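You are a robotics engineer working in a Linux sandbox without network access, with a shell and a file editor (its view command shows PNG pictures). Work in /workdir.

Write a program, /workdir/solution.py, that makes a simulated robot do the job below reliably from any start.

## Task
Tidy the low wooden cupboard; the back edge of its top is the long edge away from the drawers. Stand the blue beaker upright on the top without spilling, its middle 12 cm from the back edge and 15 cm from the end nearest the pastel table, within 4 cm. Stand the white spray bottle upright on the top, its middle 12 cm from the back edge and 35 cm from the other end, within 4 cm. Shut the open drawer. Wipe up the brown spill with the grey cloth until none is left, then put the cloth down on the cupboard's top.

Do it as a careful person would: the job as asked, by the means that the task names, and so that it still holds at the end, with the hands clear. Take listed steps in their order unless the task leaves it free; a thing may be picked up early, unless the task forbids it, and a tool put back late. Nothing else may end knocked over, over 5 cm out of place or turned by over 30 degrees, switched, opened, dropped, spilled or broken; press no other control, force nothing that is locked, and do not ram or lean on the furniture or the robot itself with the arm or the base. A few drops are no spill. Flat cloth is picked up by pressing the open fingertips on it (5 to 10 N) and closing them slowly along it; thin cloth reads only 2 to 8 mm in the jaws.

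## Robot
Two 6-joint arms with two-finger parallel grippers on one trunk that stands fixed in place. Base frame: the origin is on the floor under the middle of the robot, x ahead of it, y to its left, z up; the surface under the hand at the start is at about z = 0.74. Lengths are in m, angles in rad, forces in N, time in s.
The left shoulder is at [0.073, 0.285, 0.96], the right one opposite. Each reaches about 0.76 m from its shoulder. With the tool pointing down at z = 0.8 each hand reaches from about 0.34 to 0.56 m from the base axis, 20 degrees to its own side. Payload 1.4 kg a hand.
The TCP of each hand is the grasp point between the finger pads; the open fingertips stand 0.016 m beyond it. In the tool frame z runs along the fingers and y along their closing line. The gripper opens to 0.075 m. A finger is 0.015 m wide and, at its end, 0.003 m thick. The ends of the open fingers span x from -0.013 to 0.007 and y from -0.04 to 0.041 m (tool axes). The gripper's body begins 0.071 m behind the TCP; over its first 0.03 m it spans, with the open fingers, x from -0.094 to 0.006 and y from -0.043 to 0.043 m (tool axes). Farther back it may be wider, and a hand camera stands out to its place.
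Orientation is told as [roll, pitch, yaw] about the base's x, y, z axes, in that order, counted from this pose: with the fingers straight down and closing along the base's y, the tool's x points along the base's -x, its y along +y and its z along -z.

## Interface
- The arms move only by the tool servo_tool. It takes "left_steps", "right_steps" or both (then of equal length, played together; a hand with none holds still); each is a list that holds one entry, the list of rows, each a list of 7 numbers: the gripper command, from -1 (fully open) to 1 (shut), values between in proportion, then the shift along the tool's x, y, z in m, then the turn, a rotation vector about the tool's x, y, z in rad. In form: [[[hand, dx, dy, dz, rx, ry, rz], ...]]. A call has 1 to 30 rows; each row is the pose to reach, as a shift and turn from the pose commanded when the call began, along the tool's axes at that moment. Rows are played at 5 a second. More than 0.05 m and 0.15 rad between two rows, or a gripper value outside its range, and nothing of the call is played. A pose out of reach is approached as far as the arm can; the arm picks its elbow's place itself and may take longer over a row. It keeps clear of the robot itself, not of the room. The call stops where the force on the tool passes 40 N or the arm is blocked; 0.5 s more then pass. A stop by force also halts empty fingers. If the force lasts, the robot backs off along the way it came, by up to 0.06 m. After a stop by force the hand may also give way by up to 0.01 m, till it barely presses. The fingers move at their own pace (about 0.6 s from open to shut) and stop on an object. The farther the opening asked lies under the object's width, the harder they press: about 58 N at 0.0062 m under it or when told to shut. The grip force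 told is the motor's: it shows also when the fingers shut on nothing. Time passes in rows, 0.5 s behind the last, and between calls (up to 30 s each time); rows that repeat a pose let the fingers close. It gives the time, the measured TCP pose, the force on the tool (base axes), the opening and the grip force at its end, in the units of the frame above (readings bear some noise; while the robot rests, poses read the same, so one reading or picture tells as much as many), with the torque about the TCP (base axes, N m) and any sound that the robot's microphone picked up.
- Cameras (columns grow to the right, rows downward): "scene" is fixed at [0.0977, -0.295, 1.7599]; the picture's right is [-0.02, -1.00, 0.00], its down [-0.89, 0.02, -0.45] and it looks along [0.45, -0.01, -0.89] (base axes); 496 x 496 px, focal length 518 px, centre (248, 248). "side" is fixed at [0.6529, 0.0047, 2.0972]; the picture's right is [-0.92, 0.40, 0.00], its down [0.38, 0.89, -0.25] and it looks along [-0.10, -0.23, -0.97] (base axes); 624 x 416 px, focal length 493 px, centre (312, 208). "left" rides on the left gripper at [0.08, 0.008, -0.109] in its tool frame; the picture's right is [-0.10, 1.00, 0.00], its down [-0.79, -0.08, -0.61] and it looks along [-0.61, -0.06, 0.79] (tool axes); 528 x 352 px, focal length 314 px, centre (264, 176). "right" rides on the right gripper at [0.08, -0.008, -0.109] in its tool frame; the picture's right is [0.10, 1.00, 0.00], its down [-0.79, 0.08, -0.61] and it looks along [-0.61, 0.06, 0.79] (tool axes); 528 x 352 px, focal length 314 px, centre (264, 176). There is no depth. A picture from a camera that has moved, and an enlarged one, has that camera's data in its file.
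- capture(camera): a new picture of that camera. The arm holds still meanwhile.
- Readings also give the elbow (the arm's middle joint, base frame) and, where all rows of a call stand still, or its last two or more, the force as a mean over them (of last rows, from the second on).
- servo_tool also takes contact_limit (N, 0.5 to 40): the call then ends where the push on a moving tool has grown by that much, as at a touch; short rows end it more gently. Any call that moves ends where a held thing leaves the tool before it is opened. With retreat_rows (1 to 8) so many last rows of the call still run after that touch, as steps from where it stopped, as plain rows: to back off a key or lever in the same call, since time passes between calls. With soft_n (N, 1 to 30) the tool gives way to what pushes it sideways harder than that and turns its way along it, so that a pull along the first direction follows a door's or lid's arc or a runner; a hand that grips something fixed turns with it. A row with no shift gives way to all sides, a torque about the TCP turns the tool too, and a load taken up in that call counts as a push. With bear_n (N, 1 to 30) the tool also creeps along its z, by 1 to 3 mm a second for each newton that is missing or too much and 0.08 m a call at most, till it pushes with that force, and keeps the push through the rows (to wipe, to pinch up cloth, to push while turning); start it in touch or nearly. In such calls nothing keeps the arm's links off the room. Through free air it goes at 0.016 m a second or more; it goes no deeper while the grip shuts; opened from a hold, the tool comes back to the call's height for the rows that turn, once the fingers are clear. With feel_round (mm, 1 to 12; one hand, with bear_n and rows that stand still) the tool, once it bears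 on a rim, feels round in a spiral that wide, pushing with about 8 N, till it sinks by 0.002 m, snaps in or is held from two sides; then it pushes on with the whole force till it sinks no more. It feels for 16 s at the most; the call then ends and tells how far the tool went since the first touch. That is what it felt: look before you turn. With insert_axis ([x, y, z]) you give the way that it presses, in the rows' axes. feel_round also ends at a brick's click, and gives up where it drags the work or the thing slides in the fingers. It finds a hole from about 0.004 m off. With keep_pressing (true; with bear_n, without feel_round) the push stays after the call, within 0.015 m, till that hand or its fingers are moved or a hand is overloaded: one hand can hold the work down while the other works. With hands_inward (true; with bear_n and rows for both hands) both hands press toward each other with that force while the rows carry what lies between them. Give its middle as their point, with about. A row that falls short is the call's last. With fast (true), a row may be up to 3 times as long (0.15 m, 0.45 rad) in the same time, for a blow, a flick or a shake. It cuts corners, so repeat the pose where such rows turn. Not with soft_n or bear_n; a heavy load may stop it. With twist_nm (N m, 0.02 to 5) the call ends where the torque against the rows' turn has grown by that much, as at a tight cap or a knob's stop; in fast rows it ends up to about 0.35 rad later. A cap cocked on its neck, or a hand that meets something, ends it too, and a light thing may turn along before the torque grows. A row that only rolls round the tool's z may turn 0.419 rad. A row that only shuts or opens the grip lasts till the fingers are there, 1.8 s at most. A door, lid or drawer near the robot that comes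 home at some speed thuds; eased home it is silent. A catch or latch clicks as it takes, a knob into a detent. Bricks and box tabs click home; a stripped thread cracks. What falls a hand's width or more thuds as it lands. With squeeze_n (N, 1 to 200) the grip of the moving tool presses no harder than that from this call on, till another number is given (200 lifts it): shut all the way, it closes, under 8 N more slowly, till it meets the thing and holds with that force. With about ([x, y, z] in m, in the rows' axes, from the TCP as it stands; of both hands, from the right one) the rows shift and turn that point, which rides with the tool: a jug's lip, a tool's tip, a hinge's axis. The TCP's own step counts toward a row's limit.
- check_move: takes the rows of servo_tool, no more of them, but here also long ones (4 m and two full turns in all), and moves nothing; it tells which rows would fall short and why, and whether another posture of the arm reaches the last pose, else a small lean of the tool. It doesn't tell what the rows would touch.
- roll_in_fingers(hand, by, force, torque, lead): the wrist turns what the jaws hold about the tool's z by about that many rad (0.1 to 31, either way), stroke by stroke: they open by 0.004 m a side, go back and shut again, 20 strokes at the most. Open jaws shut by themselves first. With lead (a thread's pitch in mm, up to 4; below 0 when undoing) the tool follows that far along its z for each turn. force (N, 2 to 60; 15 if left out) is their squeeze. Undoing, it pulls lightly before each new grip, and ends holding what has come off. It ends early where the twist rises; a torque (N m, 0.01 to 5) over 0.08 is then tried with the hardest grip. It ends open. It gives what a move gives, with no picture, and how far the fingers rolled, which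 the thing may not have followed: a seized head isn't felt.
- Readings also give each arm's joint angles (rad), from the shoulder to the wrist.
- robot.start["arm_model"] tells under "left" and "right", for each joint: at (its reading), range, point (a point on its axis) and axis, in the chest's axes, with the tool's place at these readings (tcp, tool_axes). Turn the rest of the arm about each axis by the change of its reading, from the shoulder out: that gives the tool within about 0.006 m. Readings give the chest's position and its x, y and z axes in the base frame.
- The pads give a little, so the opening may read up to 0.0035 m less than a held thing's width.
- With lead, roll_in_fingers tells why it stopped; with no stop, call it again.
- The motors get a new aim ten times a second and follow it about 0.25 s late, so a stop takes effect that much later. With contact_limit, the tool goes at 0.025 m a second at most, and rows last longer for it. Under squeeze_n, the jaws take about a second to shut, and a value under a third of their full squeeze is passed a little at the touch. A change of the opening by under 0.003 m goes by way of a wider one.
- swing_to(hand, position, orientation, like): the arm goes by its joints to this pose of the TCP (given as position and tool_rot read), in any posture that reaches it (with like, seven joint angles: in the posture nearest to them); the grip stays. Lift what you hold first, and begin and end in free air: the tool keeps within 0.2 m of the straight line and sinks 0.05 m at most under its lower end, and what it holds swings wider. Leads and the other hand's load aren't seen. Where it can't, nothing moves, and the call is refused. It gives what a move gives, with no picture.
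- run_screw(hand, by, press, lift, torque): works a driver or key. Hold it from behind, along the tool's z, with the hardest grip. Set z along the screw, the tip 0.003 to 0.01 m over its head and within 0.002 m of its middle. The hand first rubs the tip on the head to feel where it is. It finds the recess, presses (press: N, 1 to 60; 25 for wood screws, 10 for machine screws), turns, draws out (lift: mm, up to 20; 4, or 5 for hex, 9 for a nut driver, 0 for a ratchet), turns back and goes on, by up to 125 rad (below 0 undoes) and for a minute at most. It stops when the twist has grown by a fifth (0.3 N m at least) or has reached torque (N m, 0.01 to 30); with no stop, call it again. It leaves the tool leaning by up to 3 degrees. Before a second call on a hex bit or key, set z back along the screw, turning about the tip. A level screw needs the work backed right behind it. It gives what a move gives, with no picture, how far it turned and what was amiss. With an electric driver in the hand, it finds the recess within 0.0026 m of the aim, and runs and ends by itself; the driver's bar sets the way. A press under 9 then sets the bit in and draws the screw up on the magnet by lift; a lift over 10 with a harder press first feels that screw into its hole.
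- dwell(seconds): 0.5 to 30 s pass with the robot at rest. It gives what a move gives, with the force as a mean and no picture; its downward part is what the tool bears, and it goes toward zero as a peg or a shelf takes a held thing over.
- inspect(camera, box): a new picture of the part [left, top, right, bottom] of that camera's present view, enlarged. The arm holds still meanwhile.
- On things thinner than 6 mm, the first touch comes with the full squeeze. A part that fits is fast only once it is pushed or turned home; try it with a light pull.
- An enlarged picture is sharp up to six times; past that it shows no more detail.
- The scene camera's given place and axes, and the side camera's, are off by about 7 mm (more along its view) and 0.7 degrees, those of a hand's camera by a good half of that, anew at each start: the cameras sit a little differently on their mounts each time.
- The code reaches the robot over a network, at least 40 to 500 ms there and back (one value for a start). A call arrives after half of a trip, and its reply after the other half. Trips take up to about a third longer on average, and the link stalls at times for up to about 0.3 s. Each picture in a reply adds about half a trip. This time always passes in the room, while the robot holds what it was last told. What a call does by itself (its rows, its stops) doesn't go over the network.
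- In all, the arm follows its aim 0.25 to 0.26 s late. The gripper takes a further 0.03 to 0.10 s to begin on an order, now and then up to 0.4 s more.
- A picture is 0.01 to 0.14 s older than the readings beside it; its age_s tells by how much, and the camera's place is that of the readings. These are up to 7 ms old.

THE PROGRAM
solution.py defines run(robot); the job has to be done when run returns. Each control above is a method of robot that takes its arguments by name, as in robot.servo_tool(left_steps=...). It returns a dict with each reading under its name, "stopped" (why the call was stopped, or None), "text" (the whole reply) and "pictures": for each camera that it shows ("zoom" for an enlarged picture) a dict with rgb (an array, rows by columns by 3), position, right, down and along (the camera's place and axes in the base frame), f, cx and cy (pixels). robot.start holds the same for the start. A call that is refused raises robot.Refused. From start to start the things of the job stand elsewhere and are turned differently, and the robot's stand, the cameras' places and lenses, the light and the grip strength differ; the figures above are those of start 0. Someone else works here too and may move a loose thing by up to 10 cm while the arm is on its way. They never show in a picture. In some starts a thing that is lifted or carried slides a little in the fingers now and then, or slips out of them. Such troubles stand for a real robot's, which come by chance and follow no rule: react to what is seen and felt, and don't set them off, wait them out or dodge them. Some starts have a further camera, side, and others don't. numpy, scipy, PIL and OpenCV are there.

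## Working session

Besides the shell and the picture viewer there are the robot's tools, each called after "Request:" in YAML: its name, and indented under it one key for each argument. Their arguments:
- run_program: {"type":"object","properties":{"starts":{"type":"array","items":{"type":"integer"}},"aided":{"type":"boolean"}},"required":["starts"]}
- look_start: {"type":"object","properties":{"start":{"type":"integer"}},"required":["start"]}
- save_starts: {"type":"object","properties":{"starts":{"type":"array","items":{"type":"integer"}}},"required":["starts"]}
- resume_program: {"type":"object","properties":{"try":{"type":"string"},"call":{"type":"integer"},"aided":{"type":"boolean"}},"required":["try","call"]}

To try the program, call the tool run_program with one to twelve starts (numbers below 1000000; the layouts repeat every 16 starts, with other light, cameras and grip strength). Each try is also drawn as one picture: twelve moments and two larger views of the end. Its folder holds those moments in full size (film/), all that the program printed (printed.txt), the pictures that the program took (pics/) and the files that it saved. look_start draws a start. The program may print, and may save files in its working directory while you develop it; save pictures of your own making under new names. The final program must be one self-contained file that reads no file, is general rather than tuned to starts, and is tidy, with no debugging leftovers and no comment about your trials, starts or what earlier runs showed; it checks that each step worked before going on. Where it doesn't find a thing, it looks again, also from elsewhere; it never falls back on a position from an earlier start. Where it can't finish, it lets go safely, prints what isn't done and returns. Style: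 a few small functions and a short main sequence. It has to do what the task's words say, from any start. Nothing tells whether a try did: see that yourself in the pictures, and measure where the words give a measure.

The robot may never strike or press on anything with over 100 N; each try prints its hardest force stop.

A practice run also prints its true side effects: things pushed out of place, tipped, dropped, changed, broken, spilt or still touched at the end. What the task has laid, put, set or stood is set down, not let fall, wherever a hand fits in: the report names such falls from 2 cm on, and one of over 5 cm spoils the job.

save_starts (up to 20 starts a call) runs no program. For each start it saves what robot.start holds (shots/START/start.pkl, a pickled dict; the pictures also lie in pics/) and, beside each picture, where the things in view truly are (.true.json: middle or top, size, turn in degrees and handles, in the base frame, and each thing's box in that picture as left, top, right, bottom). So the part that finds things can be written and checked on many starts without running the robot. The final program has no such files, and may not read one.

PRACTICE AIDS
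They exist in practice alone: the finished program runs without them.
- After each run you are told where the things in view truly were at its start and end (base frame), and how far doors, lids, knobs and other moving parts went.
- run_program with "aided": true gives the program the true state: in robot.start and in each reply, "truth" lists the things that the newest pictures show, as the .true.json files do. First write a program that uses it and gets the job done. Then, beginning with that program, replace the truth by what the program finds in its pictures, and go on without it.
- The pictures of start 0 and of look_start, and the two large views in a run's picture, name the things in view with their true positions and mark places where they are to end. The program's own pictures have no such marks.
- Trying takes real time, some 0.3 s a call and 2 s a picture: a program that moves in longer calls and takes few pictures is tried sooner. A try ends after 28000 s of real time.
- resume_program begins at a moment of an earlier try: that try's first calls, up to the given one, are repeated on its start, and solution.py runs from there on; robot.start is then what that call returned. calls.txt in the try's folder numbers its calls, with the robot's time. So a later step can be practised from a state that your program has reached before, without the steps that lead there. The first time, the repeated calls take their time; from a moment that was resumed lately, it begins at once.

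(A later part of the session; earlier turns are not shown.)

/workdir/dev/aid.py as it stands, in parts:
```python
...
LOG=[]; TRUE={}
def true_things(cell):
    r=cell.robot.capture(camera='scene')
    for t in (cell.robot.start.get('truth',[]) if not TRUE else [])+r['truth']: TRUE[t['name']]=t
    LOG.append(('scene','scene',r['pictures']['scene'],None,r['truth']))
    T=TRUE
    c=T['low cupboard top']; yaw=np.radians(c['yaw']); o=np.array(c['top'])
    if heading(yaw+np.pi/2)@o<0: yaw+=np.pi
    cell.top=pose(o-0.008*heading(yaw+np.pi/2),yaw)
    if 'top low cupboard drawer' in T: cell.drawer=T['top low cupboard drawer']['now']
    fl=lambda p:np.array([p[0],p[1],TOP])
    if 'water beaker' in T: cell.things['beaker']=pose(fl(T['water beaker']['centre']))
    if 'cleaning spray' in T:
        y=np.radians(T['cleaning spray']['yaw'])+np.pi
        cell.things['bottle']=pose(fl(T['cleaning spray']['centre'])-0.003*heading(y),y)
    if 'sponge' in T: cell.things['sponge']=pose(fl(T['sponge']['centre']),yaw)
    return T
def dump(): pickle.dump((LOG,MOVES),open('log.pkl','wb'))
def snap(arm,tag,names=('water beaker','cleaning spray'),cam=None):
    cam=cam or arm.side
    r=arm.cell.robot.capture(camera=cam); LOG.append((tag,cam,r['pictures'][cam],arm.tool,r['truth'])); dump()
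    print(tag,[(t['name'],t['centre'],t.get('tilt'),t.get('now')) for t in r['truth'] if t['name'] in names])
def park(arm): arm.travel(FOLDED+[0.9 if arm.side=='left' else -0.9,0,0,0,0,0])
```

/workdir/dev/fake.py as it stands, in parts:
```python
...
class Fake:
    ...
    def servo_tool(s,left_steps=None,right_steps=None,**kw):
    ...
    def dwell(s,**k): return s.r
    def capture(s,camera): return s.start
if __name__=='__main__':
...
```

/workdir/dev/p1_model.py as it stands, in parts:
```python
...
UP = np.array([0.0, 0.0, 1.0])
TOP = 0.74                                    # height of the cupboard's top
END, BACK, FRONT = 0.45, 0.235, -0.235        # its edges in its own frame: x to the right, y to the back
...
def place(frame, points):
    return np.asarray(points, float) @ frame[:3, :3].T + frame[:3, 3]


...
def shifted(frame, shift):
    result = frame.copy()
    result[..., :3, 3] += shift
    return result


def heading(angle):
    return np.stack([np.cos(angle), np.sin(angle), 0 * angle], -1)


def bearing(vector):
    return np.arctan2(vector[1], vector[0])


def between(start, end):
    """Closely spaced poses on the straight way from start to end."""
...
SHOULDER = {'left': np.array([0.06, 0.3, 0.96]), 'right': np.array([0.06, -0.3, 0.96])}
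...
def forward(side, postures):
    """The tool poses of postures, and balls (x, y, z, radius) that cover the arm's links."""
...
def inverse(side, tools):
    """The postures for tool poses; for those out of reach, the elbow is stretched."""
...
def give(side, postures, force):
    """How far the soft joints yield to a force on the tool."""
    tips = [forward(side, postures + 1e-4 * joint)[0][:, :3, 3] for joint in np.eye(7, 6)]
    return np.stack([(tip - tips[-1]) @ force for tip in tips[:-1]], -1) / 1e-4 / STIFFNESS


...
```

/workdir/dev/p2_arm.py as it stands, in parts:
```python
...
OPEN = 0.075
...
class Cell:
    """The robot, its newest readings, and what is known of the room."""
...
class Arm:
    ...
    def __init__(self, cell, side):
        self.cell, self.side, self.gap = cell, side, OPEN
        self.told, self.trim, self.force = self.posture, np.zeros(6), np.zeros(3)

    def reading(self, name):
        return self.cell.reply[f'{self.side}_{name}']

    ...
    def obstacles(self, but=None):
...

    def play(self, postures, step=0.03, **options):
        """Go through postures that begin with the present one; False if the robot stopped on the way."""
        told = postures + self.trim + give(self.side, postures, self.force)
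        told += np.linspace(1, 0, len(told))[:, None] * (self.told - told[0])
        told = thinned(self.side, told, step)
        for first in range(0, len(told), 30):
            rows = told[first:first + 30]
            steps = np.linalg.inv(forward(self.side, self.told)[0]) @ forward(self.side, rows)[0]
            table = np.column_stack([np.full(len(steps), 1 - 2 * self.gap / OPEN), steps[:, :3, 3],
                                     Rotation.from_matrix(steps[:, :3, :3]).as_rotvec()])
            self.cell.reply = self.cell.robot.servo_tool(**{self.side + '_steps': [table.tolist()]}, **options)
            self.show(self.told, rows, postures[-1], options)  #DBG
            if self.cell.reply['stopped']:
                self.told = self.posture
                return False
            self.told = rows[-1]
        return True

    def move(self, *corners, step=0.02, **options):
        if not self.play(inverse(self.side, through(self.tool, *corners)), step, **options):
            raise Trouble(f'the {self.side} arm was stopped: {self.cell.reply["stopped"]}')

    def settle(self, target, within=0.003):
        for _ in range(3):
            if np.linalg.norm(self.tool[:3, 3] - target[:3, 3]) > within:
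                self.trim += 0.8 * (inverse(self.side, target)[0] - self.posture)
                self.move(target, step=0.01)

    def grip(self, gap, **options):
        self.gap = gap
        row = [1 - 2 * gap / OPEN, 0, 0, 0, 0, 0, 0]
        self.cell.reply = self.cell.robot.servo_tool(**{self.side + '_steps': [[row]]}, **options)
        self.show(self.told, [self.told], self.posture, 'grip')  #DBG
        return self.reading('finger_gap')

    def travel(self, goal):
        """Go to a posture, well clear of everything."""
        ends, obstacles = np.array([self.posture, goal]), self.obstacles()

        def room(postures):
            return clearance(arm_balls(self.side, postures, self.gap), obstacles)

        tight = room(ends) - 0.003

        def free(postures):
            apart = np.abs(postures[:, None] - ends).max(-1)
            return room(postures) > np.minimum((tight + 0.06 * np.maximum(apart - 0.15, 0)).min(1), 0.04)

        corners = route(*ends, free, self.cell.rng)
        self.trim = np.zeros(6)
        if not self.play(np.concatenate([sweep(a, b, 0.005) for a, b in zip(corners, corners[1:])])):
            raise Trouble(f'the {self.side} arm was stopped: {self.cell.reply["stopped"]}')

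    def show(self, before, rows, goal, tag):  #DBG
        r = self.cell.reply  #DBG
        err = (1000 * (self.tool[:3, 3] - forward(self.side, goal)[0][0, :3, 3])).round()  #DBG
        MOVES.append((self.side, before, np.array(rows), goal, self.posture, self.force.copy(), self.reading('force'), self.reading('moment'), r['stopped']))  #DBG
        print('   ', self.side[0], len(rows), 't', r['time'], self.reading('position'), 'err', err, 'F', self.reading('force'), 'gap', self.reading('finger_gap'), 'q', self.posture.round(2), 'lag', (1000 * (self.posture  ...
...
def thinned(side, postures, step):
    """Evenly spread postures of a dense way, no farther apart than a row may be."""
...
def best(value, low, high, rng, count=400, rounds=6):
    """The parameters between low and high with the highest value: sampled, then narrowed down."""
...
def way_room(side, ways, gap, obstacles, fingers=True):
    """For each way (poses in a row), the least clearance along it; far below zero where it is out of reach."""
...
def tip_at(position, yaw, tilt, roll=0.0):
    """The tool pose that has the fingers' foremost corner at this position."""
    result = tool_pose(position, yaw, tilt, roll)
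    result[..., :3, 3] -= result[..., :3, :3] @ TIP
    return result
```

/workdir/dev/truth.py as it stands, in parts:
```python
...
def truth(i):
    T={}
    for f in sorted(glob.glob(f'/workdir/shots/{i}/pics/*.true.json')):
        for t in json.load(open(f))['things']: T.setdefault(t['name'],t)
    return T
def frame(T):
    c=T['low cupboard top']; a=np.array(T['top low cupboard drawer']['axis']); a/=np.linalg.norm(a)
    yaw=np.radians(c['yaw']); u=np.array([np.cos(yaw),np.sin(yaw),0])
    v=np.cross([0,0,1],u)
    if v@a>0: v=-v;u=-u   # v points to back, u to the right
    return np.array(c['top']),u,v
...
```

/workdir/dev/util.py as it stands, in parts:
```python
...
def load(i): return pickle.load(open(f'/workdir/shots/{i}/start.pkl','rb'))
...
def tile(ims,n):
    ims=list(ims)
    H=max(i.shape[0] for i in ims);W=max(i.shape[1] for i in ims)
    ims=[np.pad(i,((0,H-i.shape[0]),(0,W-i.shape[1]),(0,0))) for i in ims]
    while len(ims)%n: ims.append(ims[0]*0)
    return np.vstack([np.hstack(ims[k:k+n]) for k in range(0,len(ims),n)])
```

```bash
cd /workdir/dev; cat > mk16.py <<'E'
from util import *
import sys
ims=[]
for i in map(int,sys.argv[1:]):
    s=load(i); im=np.ascontiguousarray(s['pictures']['scene']['rgb'][:,:,::-1]); cv2.putText(im,str(i),(5,20),0,0.7,(0,255,255),2); ims.append(im)
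cv2.imwrite('v.png',tile(ims,4))
E
python mk16.py 0 1 2 3 4 5 6 7 8 9 10 11 12 13 14 15; python -c "
from util import *
for i in range(36):
    s=load(i);p=s['pictures']['scene'];print(i,list(s['pictures']),p['rgb'].shape,np.round(p['position'],2),np.round(p['along'],2),round(p['f']))
"; cat /workdir/shots/0/pics/000_scene.true.json
```

```text
0 ['scene', 'right', 'left', 'side'] (496, 496, 3) [ 0.1  -0.3   1.76] [ 0.45 -0.01 -0.89] 518
1 ['scene', 'right', 'left', 'side'] (496, 496, 3) [0.49 0.25 1.83] [ 0.04  0.28 -0.96] 451
2 ['scene', 'right', 'left', 'side'] (496, 496, 3) [ 0.04 -0.18  1.72] [ 0.5  -0.12 -0.86] 451
3 ['scene', 'right', 'left', 'side'] (496, 496, 3) [0.67 0.04 1.74] [-0.08 -0.26 -0.96] 443
4 ['scene', 'right', 'left', 'side'] (496, 496, 3) [0.5  0.   1.71] [-0.16 -0.46 -0.87] 539
5 ['scene', 'right', 'left', 'side'] (496, 496, 3) [ 0.49 -0.14  1.74] [-0.15 -0.31 -0.94] 546
6 ['scene', 'right', 'left', 'side'] (496, 496, 3) [ 0.57 -0.03  1.69] [-0.19 -0.46 -0.87] 518
7 ['scene', 'right', 'left', 'side'] (496, 496, 3) [0.37 0.1  1.78] [ 0.15  0.3  -0.94] 485
8 ['scene', 'right', 'left', 'side'] (496, 496, 3) [ 0.31 -0.13  1.78] [ 0.22 -0.18 -0.96] 469
9 ['scene', 'right', 'left', 'side'] (496, 496, 3) [ 0.26 -0.01  1.77] [ 0.2   0.42 -0.88] 449
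10 ['scene', 'right', 'left', 'side'] (496, 496, 3) [ 0.18 -0.09  1.79] [ 0.3  -0.15 -0.94] 359
11 ['scene', 'right', 'left', 'side'] (496, 496, 3) [ 0.17 -0.03  1.77] [ 0.23 -0.18 -0.96] 393
12 ['scene', 'right', 'left', 'side'] (496, 496, 3) [ 0.05 -0.17  1.76] [ 0.47  0.   -0.88] 347
13 ['scene', 'right', 'left', 'side'] (496, 496, 3) [ 0.54 -0.07  1.73] [-0.14 -0.39 -0.91] 459
14 ['scene', 'right', 'left', 'side'] (496, 496, 3) [ 0.27 -0.11  1.77] [ 0.1  -0.36 -0.93] 510
15 ['scene', 'right', 'left', 'side'] (496, 496, 3) [0.36 0.01 1.84] [ 0.02 -0.34 -0.94] 467
16 ['scene', 'right', 'left', 'side'] (496, 496, 3) [0.05 0.1  2.07] [ 0.26 -0.24 -0.94] 623
17 ['scene', 'right', 'left', 'side'] (496, 496, 3) [0.46 0.26 1.84] [ 0.06  0.25 -0.97] 443
18 ['scene', 'right', 'left', 'side'] (496, 496, 3) [ 0.33 -0.16  1.79] [ 0.23 -0.12 -0.96] 442
19 ['scene', 'right', 'left', 'side'] (496, 496, 3) [0.34 0.24 1.7 ] [ 0.22 -0.44 -0.87] 556
20 ['scene', 'right', 'left', 'side'] (496, 496, 3) [ 0.32 -0.23  1.78] [ 0.04 -0.15 -0.99] 420
21 ['scene', 'right', 'left', 'side'] (496, 496, 3) [0.67 0.08 2.02] [-0.26 -0.36 -0.89] 666
22 ['scene', 'right', 'left', 'side'] (496, 496, 3) [ 0.33 -0.1   1.74] [ 0.04 -0.37 -0.93] 526
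23 ['scene', 'right', 'left', 'side'] (496, 496, 3) [0.45 0.14 1.78] [ 0.07  0.33 -0.94] 439
24 ['scene', 'right', 'left', 'side'] (496, 496, 3) [ 0.66 -0.03  1.75] [-0.08 -0.26 -0.96] 446
25 ['scene', 'right', 'left', 'side'] (496, 496, 3) [0.58 0.07 1.77] [-0.06  0.47 -0.88] 472
26 ['scene', 'right', 'left', 'side'] (496, 496, 3) [ 0.22 -0.01  1.77] [ 0.17 -0.2  -0.97] 348
27 ['scene', 'right', 'left', 'side'] (496, 496, 3) [ 0.15 -0.1   1.76] [ 0.3  -0.25 -0.92] 486
28 ['scene', 'right', 'left', 'side'] (496, 496, 3) [ 0.1  -0.09  1.75] [ 0.37 -0.28 -0.89] 483
29 ['scene', 'right', 'left', 'side'] (496, 496, 3) [ 0.49 -0.09  1.74] [-0.1  -0.37 -0.92] 464
30 ['scene', 'right', 'left', 'side'] (496, 496, 3) [ 0.24 -0.2   1.78] [ 0.04 -0.26 -0.97] 365
31 ['scene', 'right', 'left', 'side'] (496, 496, 3) [ 0.62 -0.08  1.7 ] [-0.24 -0.41 -0.88] 515
32 ['scene', 'right', 'left', 'side'] (496, 496, 3) [0.13 0.01 1.74] [ 0.34 -0.3  -0.89] 494
33 ['scene', 'right', 'left', 'side'] (496, 496, 3) [0.61 0.11 1.8 ] [-0.08  0.43 -0.9 ] 492
34 ['scene', 'right', 'left', 'side'] (496, 496, 3) [ 0.52 -0.07  1.78] [-0.   -0.18 -0.98] 457
35 ['scene', 'right', 'left', 'side'] (496, 496, 3) [ 0.58 -0.09  1.78] [-0.07 -0.16 -0.99] 400
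{"time_s": 0.0, "things": [{"name": "water beaker", "centre": [0.464, -0.585, 0.805], "size": [0.09, 0.088, 0.13], "yaw": 99.0, "tilt": 0, "foot_top_z": [0.74, 0.87], "box": [368, 261, 428, 326]}, {"name": "low cupboard top", "top": [0.506, -0.364, 0.74], "size": [0.89, 0.44], "yaw": -135.0}, {"name": "cleaning spray", "centre": [0.787, -0.207, 0.875], "size": [0.111, 0.058, 0.27], "yaw": 121.0, "tilt": 0, "foot_top_z": [0.74, 1.01], "box": [178, 88, 228, 195]}, {"name": "top low cupboard drawer", "centre": [0.371, -0.23, 0.355], "handles": [[0.235, -0.093, 0.38]], "moves": "slides", "axis": [-0.71, 0.71, 0.0], "now": 0.1, "shut_open": [0.0, 0.365], "box": [85, 293, 265, 462]}, {"name": "dusting rag", "centre": [0.637, -0.102, 0.743], "corners": [[0.646, -0.253, 0.743], [0.79, -0.09, 0.744], [0.625, 0.057, 0.743], [0.481, -0.107, 0.743]], "top_z": 0.745, "box": [87, 180, 227, 303]}, {"name": "sponge", "centre": [0.385, -0.421, 0.756], "corners": [[0.375, -0.474, 0.743], [0.438, -0.41, 0.743], [0.396, -0.368, 0.743], [0.333, -0.431, 0.769]], "top_z": 0.772, "box": [284, 316, 340, 372]}, {"name": "left low cupboard door", "centre": [0.496, -0.039, 0.61], "handles": [[0.338, -0.131, 0.61]], "moves": "turns", "axis": [0.0, 0.0, -1.0], "pivot": [0.649, 0.126, 0.61], "now": 0.0, "shut_open": [0.0, 108.0], "box": [59, 231, 206, 399]}, {"name": "right low cupboard door", "centre": [0.181, -0.355, 0.61], "handles": [[0.273, -0.197, 0.61]], "moves": "turns", "axis": [0.0, 0.0, 1.0], "pivot": [0.015, -0.508, 0.61], "now": 0.0, "shut_open": [0.0, 108.0], "box": [197, 369, 290, 461]}]}
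```

View /workdir/dev/v.png

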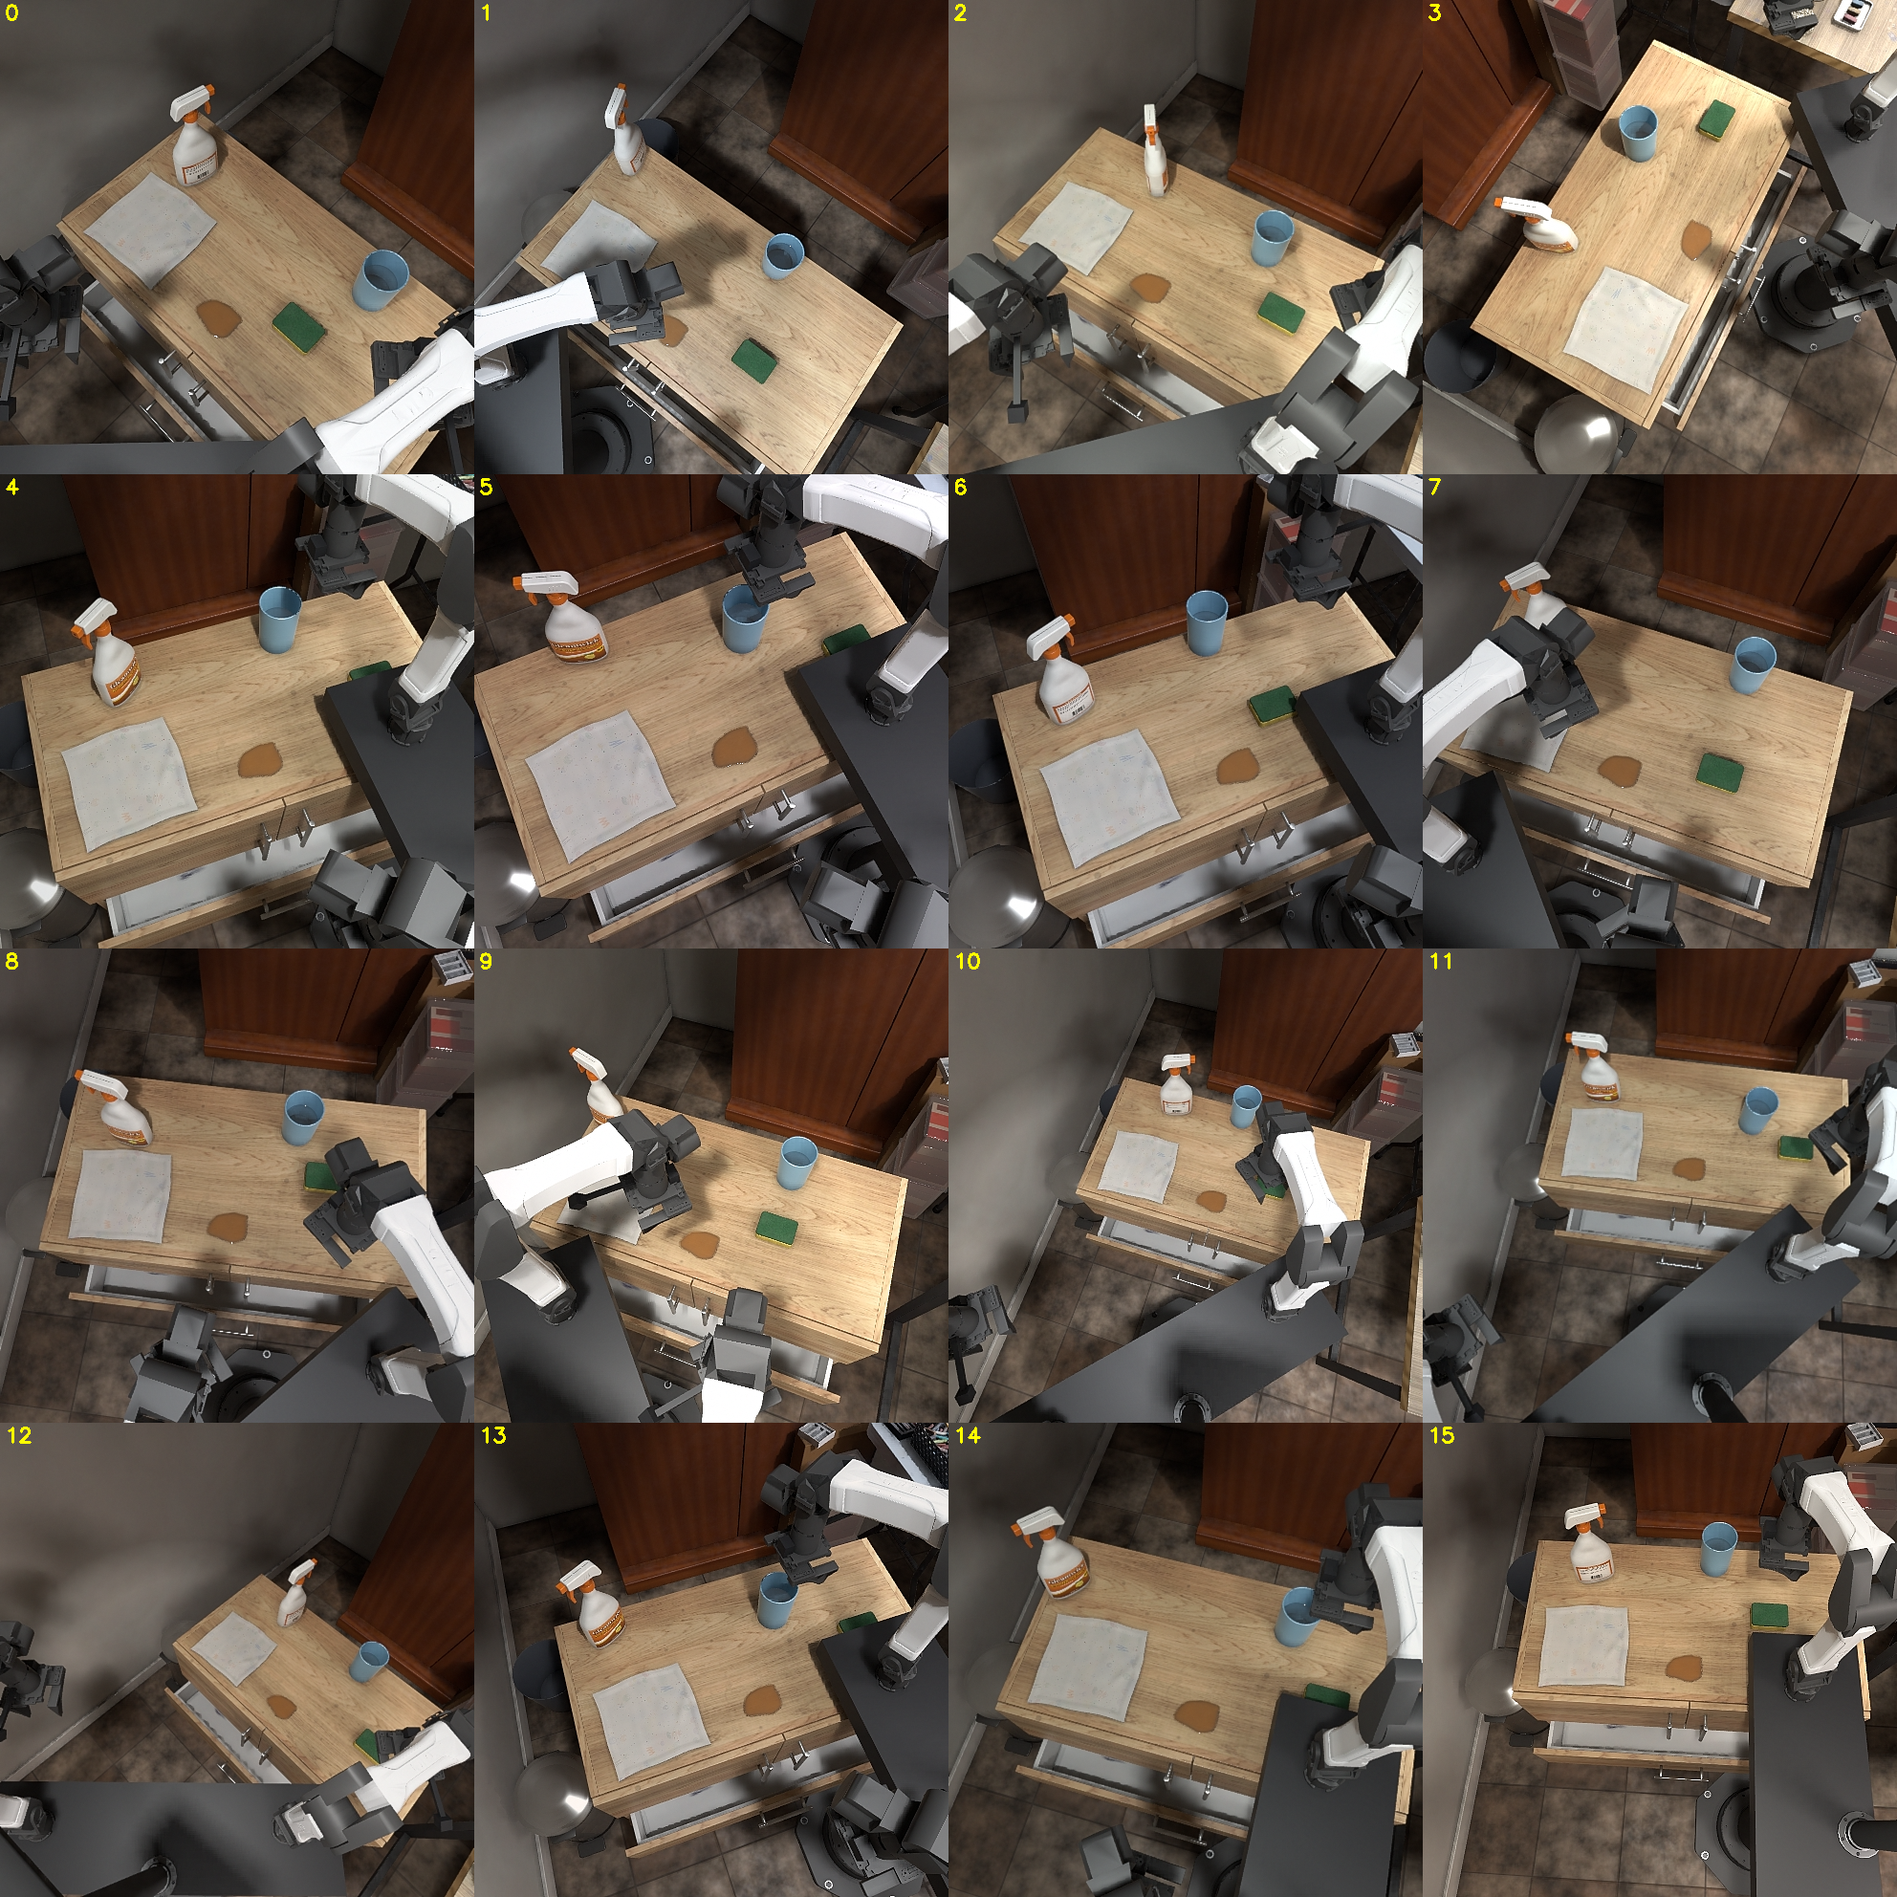

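```bash
cd /workdir/dev; python - <<'E'
from util import *
for i in range(16):
    T=truth(i); o,u,v=frame(T); o=o-0.008*v
    L=lambda p:np.array([(np.array(p)-o)@u,(np.array(p)-o)@v]).round(3)
    print(i,T['low cupboard top']['yaw'],'Lsh',L([.06,.3,0]),'Rsh',L([.06,-.3,0]),'beaker',L(T['water beaker']['centre']),'bottle',L(T['cleaning spray']['centre']),T['cleaning spray']['yaw']-T['low cupboard top']['yaw'],'sponge',L(T['sponge']['centre']) if 'sponge' in T else None,'rag',L(T['dusting rag']['centre']) if 'dusting rag' in T else None)
E
cat ../runs/023_start1/printed.txt | tail -20; ls ../runs/023_start1 ../runs/010_start0
```

```text
0 -135.0 Lsh [-0.154 -0.777] Rsh [ 0.27  -0.353] beaker [0.186 0.135] bottle [-0.31   0.096] 256.0 sponge [ 0.126 -0.037] rag [-0.278 -0.085]
1 -45.0 Lsh [-0.22  -0.403] Rsh [ 0.204 -0.827] beaker [0.108 0.17 ] bottle [-0.385  0.179] -70.0 sponge [ 0.2   -0.066] rag [-0.279 -0.085]
2 -135.0 Lsh [-0.054 -0.776] Rsh [ 0.37  -0.352] beaker [0.186 0.099] bottle [-0.174  0.142] 126.0 sponge [ 0.287 -0.036] rag [-0.279 -0.084]
3 -135.0 Lsh [-0.054 -0.776] Rsh [ 0.37  -0.352] beaker [0.136 0.106] bottle [-0.182  0.166] 290.0 sponge [ 0.294 -0.036] rag [-0.279 -0.084]
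4 -180.0 Lsh [ 0.24  -0.807] Rsh [ 0.24  -0.207] beaker [0.126 0.145] bottle [-0.244  0.125] 41.0 sponge [ 0.283 -0.037] rag [-0.278 -0.085]
5 -180.0 Lsh [ 0.24  -0.807] Rsh [ 0.24  -0.207] beaker [0.106 0.084] bottle [-0.214  0.19 ] 343.0 sponge [ 0.295 -0.037] rag [-0.278 -0.085]
6 -180.0 Lsh [ 0.24  -0.807] Rsh [ 0.24  -0.207] beaker [0.049 0.189] bottle [-0.29   0.131] 199.0 sponge [ 0.115 -0.037] rag [-0.278 -0.085]
7 -45.0 Lsh [-0.22  -0.403] Rsh [ 0.204 -0.827] beaker [0.193 0.18 ] bottle [-0.293  0.133] 54.0 sponge [ 0.2  -0.07] rag [-0.279 -0.085]
8 -135.0 Lsh [-0.105 -0.826] Rsh [ 0.32  -0.402] beaker [0.126 0.132] bottle [-0.286  0.073] -10.0 sponge [0.2   0.012] rag [-0.279 -0.084]
9 -45.0 Lsh [-0.219 -0.402] Rsh [ 0.205 -0.826] beaker [0.15  0.131] bottle [-0.388  0.123] -15.0 sponge [ 0.155 -0.037] rag [-0.278 -0.085]
10 -135.0 Lsh [-0.204 -0.827] Rsh [ 0.22  -0.403] beaker [0.004 0.188] bottle [-0.223  0.161] 198.0 sponge [ 0.153 -0.037] rag [-0.278 -0.085]
11 -135.0 Lsh [-0.204 -0.827] Rsh [ 0.22  -0.403] beaker [0.155 0.04 ] bottle [-0.308  0.076] 3.0 sponge [ 0.284 -0.037] rag [-0.278 -0.085]
12 -135.0 Lsh [-0.204 -0.827] Rsh [ 0.22  -0.403] beaker [0.093 0.155] bottle [-0.227  0.15 ] 263.0 sponge [ 0.269 -0.037] rag [-0.278 -0.085]
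13 180.0 Lsh [ 0.24  -0.807] Rsh [ 0.24  -0.207] beaker [0.097 0.079] bottle [-0.323  0.167] -329.0 sponge [ 0.284 -0.037] rag [-0.278 -0.084]
14 -180.0 Lsh [ 0.24  -0.807] Rsh [ 0.24  -0.207] beaker [0.143 0.12 ] bottle [-0.398  0.095] 49.0 sponge [ 0.245 -0.037] rag [-0.278 -0.085]
15 180.0 Lsh [ 0.24  -0.807] Rsh [ 0.24  -0.207] beaker [0.055 0.18 ] bottle [-0.271  0.132] -163.0 sponge [0.2   0.018] rag [-0.278 -0.084]
12 0 lead [0.003 0.005 0.145] {'left_mean force': [-1.27, -1.3, -9.12]} stopped in row 22 (left hand): the arm was blocked; the commanded pose is now the measured one 74.0 0.0459 [0.4, -0.6, -0.8] [ 1.07  0.71  1.89 -1.47  0.01 -0.05] every row is in reach [0.0021 0.002  0.001 ] [-0.002  0.002 -0.013  0.014  0.003 -0.006]
13 0 lead [0.002 0.004 0.157] {} stopped in row 7 (left hand): the arm was blocked; the commanded pose is now the measured one 77.4 0.0464 [0.2, 0.5, -2.0] [ 1.07  0.7   1.89 -1.5   0.01 -0.05] left hand would fall short: row 5, 6, 7, 8, 9, 10, 11, 12, 13, 14, 15, 16, 17, 18, 19, 20, 21, 22 (row 5: joint 4 at its end (1 is at the shoulder); short by 0.016 m and 0.07 rad; no clear posture reaches the last pose from here; it does with the tool turned by [-0.105, 0.192, -0.157] rad about the base axes) [-0.0002 -0.0021  0.0016] [-0.001 -0.009  0.012 -0.004  0.002 -0.001]
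11.5 2.5 lead [0.004 0.006 0.139] {'left_mean force': [0.09, -0.07, -8.35]} stopped in row 22 (left hand): the arm was blocked; the commanded pose is now the measured one 84.4 0.0463 [1.1, 1.2, -2.2] [ 1.07  0.71  1.89 -1.46  0.01 -0.05] left hand would fall short: row 5, 6, 7, 8, 9, 10, 11, 12, 13, 14, 15, 16, 17, 18, 19, 20, 21, 22 (row 5: joint 4 at its end (1 is at the shoulder); short by 0.018 m and 0.07 rad; no clear posture reaches the last pose from here; it does with the tool turned by [-0.105, 0.175, -0.157] rad about the base axes) [-0.0004  0.0015  0.0015] [ 0.001 -0.002 -0.004  0.007  0.005  0.001]
 [('cleaning spray', [0.361, 0.825, 0.876], 3, None)]
../runs/010_start0:
calls.txt
film
film.png
log.pkl
pics
printed.txt
solution.py

../runs/023_start1:
calls.txt
film
film.png
log.pkl
pics
printed.txt
solution.py
```

```bash
cd /workdir/dev; python - <<'E'
import re
s=open('p2_arm.py').read()
old=s[s.index("    def play(self, postures"):s.index("    def move(self, *corners")]
new='''    def send(self, rows, gaps, **options):
        """Command up to 30 postures in one call; False if the robot stopped on the way."""
        steps = np.linalg.inv(forward(self.side, self.told)[0]) @ forward(self.side, rows)[0]
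        table = np.column_stack([np.clip(1 - 2 * np.broadcast_to(gaps, len(rows)) / OPEN, -1, 1), steps[:, :3, 3],
                                 Rotation.from_matrix(steps[:, :3, :3]).as_rotvec()])
        self.cell.reply = self.cell.robot.servo_tool(**{self.side + '_steps': [table.tolist()]}, **options)
        self.show(self.told, rows, self.aim, options)  #DBG
        self.told = self.posture if self.cell.reply['stopped'] else rows[-1]
        return not self.cell.reply['stopped']

    def play(self, postures, step=0.03, **options):
        """Go through postures that begin with the present one; False if the robot stopped on the way."""
        self.aim = postures[-1]  #DBG
        told = postures + self.trim
        told = thinned(self.side, told + np.linspace(1, 0, len(told))[:, None] * (self.told - told[0]), step)
        return all(self.send(told[first:first + 30], self.gap, **options) for first in range(0, len(told), 30))

    def stroke(self, start, *legs, **options):
        """One call of legs (pose, force to exert, gap, rows); the aim leads the hand by what the joints yield."""
        rows, gaps, force = [], [], np.zeros(3)
        for end, push, gap, count in legs:
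            way = between(start, end)
            for part in np.arange(1, count + 1) / count:
                posture = inverse(self.side, way[round(part * (len(way) - 1))])
                rows.append((posture + self.trim + give(self.side, posture, force + part * (push - force)))[0])
                gaps.append(self.gap + part * (gap - self.gap))
            start, force, self.gap = end, push, gap
        self.aim = posture[0]  #DBG
        return self.send(np.array(rows), gaps, **options)

'''
s=s.replace(old,new)
old=s[s.index("    def grip(self, gap"):s.index("    def travel(self")]
s=s.replace(old,'''    def grip(self, gap, **options):
        self.gap = gap
        self.send([self.told], gap, **options)
        return self.reading('finger_gap')

''')
s=s.replace("self.told, self.trim, self.force = self.posture, np.zeros(6), np.zeros(3)","self.told, self.trim = self.posture, np.zeros(6)\n        self.aim = self.told  #DBG")
s=s.replace("self.posture, self.force.copy(), self.reading","self.posture, None, self.reading")
open('p2_arm.py','w').write(s)
E
cat > exp9.py <<'E'
def zoomat(cell,tag,X,size):
    p=cell.robot.start['pictures']['scene'] if 'scene' in cell.robot.start.get('pictures',{}) else LOG[0][2]
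    c=X-p['position']; z=c@p['along']; x,y=p['cx']+p['f']*(c@p['right'])/z,p['cy']+p['f']*(c@p['down'])/z; h=p['f']*size/z
    r=cell.robot.inspect(camera='scene',box=[int(max(0,x-h)),int(max(0,y-h)),int(min(496,x+h)),int(min(496,y+h))])
    LOG.append((tag,'zoom',r['pictures']['zoom'],None,r['truth'])); dump()
    print(tag,[(t['name'],t['centre'],t.get('top_z')) for t in r['truth'] if t['name'] in ('dusting rag','sponge') or 'spill' in t['name']])
def plan_cloth(cell,at,spill):
    found=[]
    for arm in cell.arms:
        side=arm.side; ob=arm.obstacles()[:]
        ob=[o for o in ob if not (o[0] is cell.top and o[2][2]==0)]+[(cell.top,(-END,FRONT,-TOP),(END,BACK,-0.03))]
        def ways(p):
            a=at+np.stack([p[...,0],p[...,1],0*p[...,0]],-1)
            G=tip_at(a,bearing(at-SHOULDER[side])+p[...,2],p[...,3])
            S=[tip_at(spill+0.06*heading(np.float64(k*np.pi/2)),bearing(spill-SHOULDER[side])+p[...,4],p[...,5]) for k in range(4)]
            return np.stack([shifted(G,0.06*UP),G,*S],-3)
        def value(p):
            W=ways(p); q=inverse(side,W)
            room=np.minimum(way_room(side,W,OPEN,ob),0.025)-0.05*np.maximum(0.9-q[:,2].reshape(len(p),-1).min(1),0)**2
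            return room-0.01*((p[:,3]-0.15)**2+(p[:,5]-0.15)**2)-0.01*(p[:,2]**2+p[:,4]**2)-1*(p[:,0]**2+p[:,1]**2)
        v,p=best(value,[-.06,-.06,-1,0,-1,0],[.06,.06,1,1.1,1,1],cell.rng); found.append((v,arm,p,ways(p)))
    v,arm,p,W=max(found,key=lambda f:f[0]); print('plan cloth',v,arm.side,p)
    return arm,W,p
def run(robot):
    cell=Cell(robot); true_things(cell)
    for arm in cell.arms: park(arm)
    T=true_things(cell)
    at=np.array([*T['dusting rag']['centre'][:2],TOP]); spill=place(cell.top,(-0.015,-0.135,0))
    mid=place(cell.top,(-0.13,-0.1,0))
    zoomat(cell,'before',mid,0.28)
    arm,W,p=plan_cloth(cell,at,spill)
    arm.travel(inverse(arm.side,W[0])[0]); arm.settle(W[0]); snap(arm,'above',())
    near=shifted(W[1],0.012*UP); arm.move(near,step=0.01); arm.settle(near); snap(arm,'near',())
    arm.stroke(near,(W[1],-8*UP,OPEN,6),(W[1],-8*UP,OPEN,2),(W[1],-8*UP,0,16),(W[1],-8*UP,0,3),(W[1],0*UP,0,3)); snap(arm,'pinched',()); zoomat(cell,'pinched',mid,0.28)
    up=shifted(W[1],0.05*UP); arm.move(up,step=0.01); snap(arm,'up',()); zoomat(cell,'up',mid,0.28)
    u,v=cell.top[:3,0],cell.top[:3,1]
    S=tip_at(spill,bearing(spill-SHOULDER[arm.side])+p[4],p[5])
    a=shifted(S,-0.07*u+0.03*UP); arm.move(a,step=0.015); arm.settle(a,0.005); snap(arm,'over',()); zoomat(cell,'over',mid,0.28)
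    P=-5*UP
    arm.stroke(a,(shifted(S,-0.07*u),P,0,5),(shifted(S,0.06*u),P,0,10),(shifted(S,-0.07*u),P,0,10),(a,0*UP,0,5)); zoomat(cell,'wiped',mid,0.28)
    arm.move(up,step=0.015); zoomat(cell,'back',mid,0.28)
    arm.move(shifted(W[1],0.015*UP),step=0.01); arm.grip(OPEN); arm.move(W[0]); park(arm); zoomat(cell,'end',mid,0.28)
    dump()
E
cat p1_model.py p2_arm.py aid.py exp9.py > ../solution.py; sed -i 's/    def capture(s,camera): return s.start/    def capture(s,camera): return s.start\n    def inspect(s,camera,box): return dict(s.start,pictures={"zoom":s.start["pictures"][camera]})/' fake.py; python fake.py 0 1 2 4 6 8 10
```

```text
0 3.8 s rows 191 plan cloth 0.02260191888712717 right [-0.0145 -0.0055  0.0449  0.5549  0.179   0.0275]
1 3.6 s rows 176 plan cloth 0.024984823064197866 left [-0.0005 -0.0018  0.0054  0.1689 -0.0184  0.1286]
2 3.5 s rows 199 plan cloth 0.018853042606378153 right [-0.0301 -0.0145  0.0118  0.8522  0.0374  0.1991]
4 3.0 s rows 198 plan cloth 0.019230331039475666 right [-0.0004  0.0004  0.1651  0.338  -0.6996  0.    ]
6 2.6 s rows 194 plan cloth 0.004898985948475306 right [-0.011  -0.0006  0.012   0.3403 -0.9389  0.4688]
8 2.5 s rows 200 plan cloth 0.02026067331755172 right [-0.0209 -0.0091 -0.0299  0.7938 -0.0195  0.1647]
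10 3.1 s rows 183 plan cloth 0.023603042598554558 right [-0.0135 -0.0052 -0.0012  0.4897  0.0151  0.1009]
```

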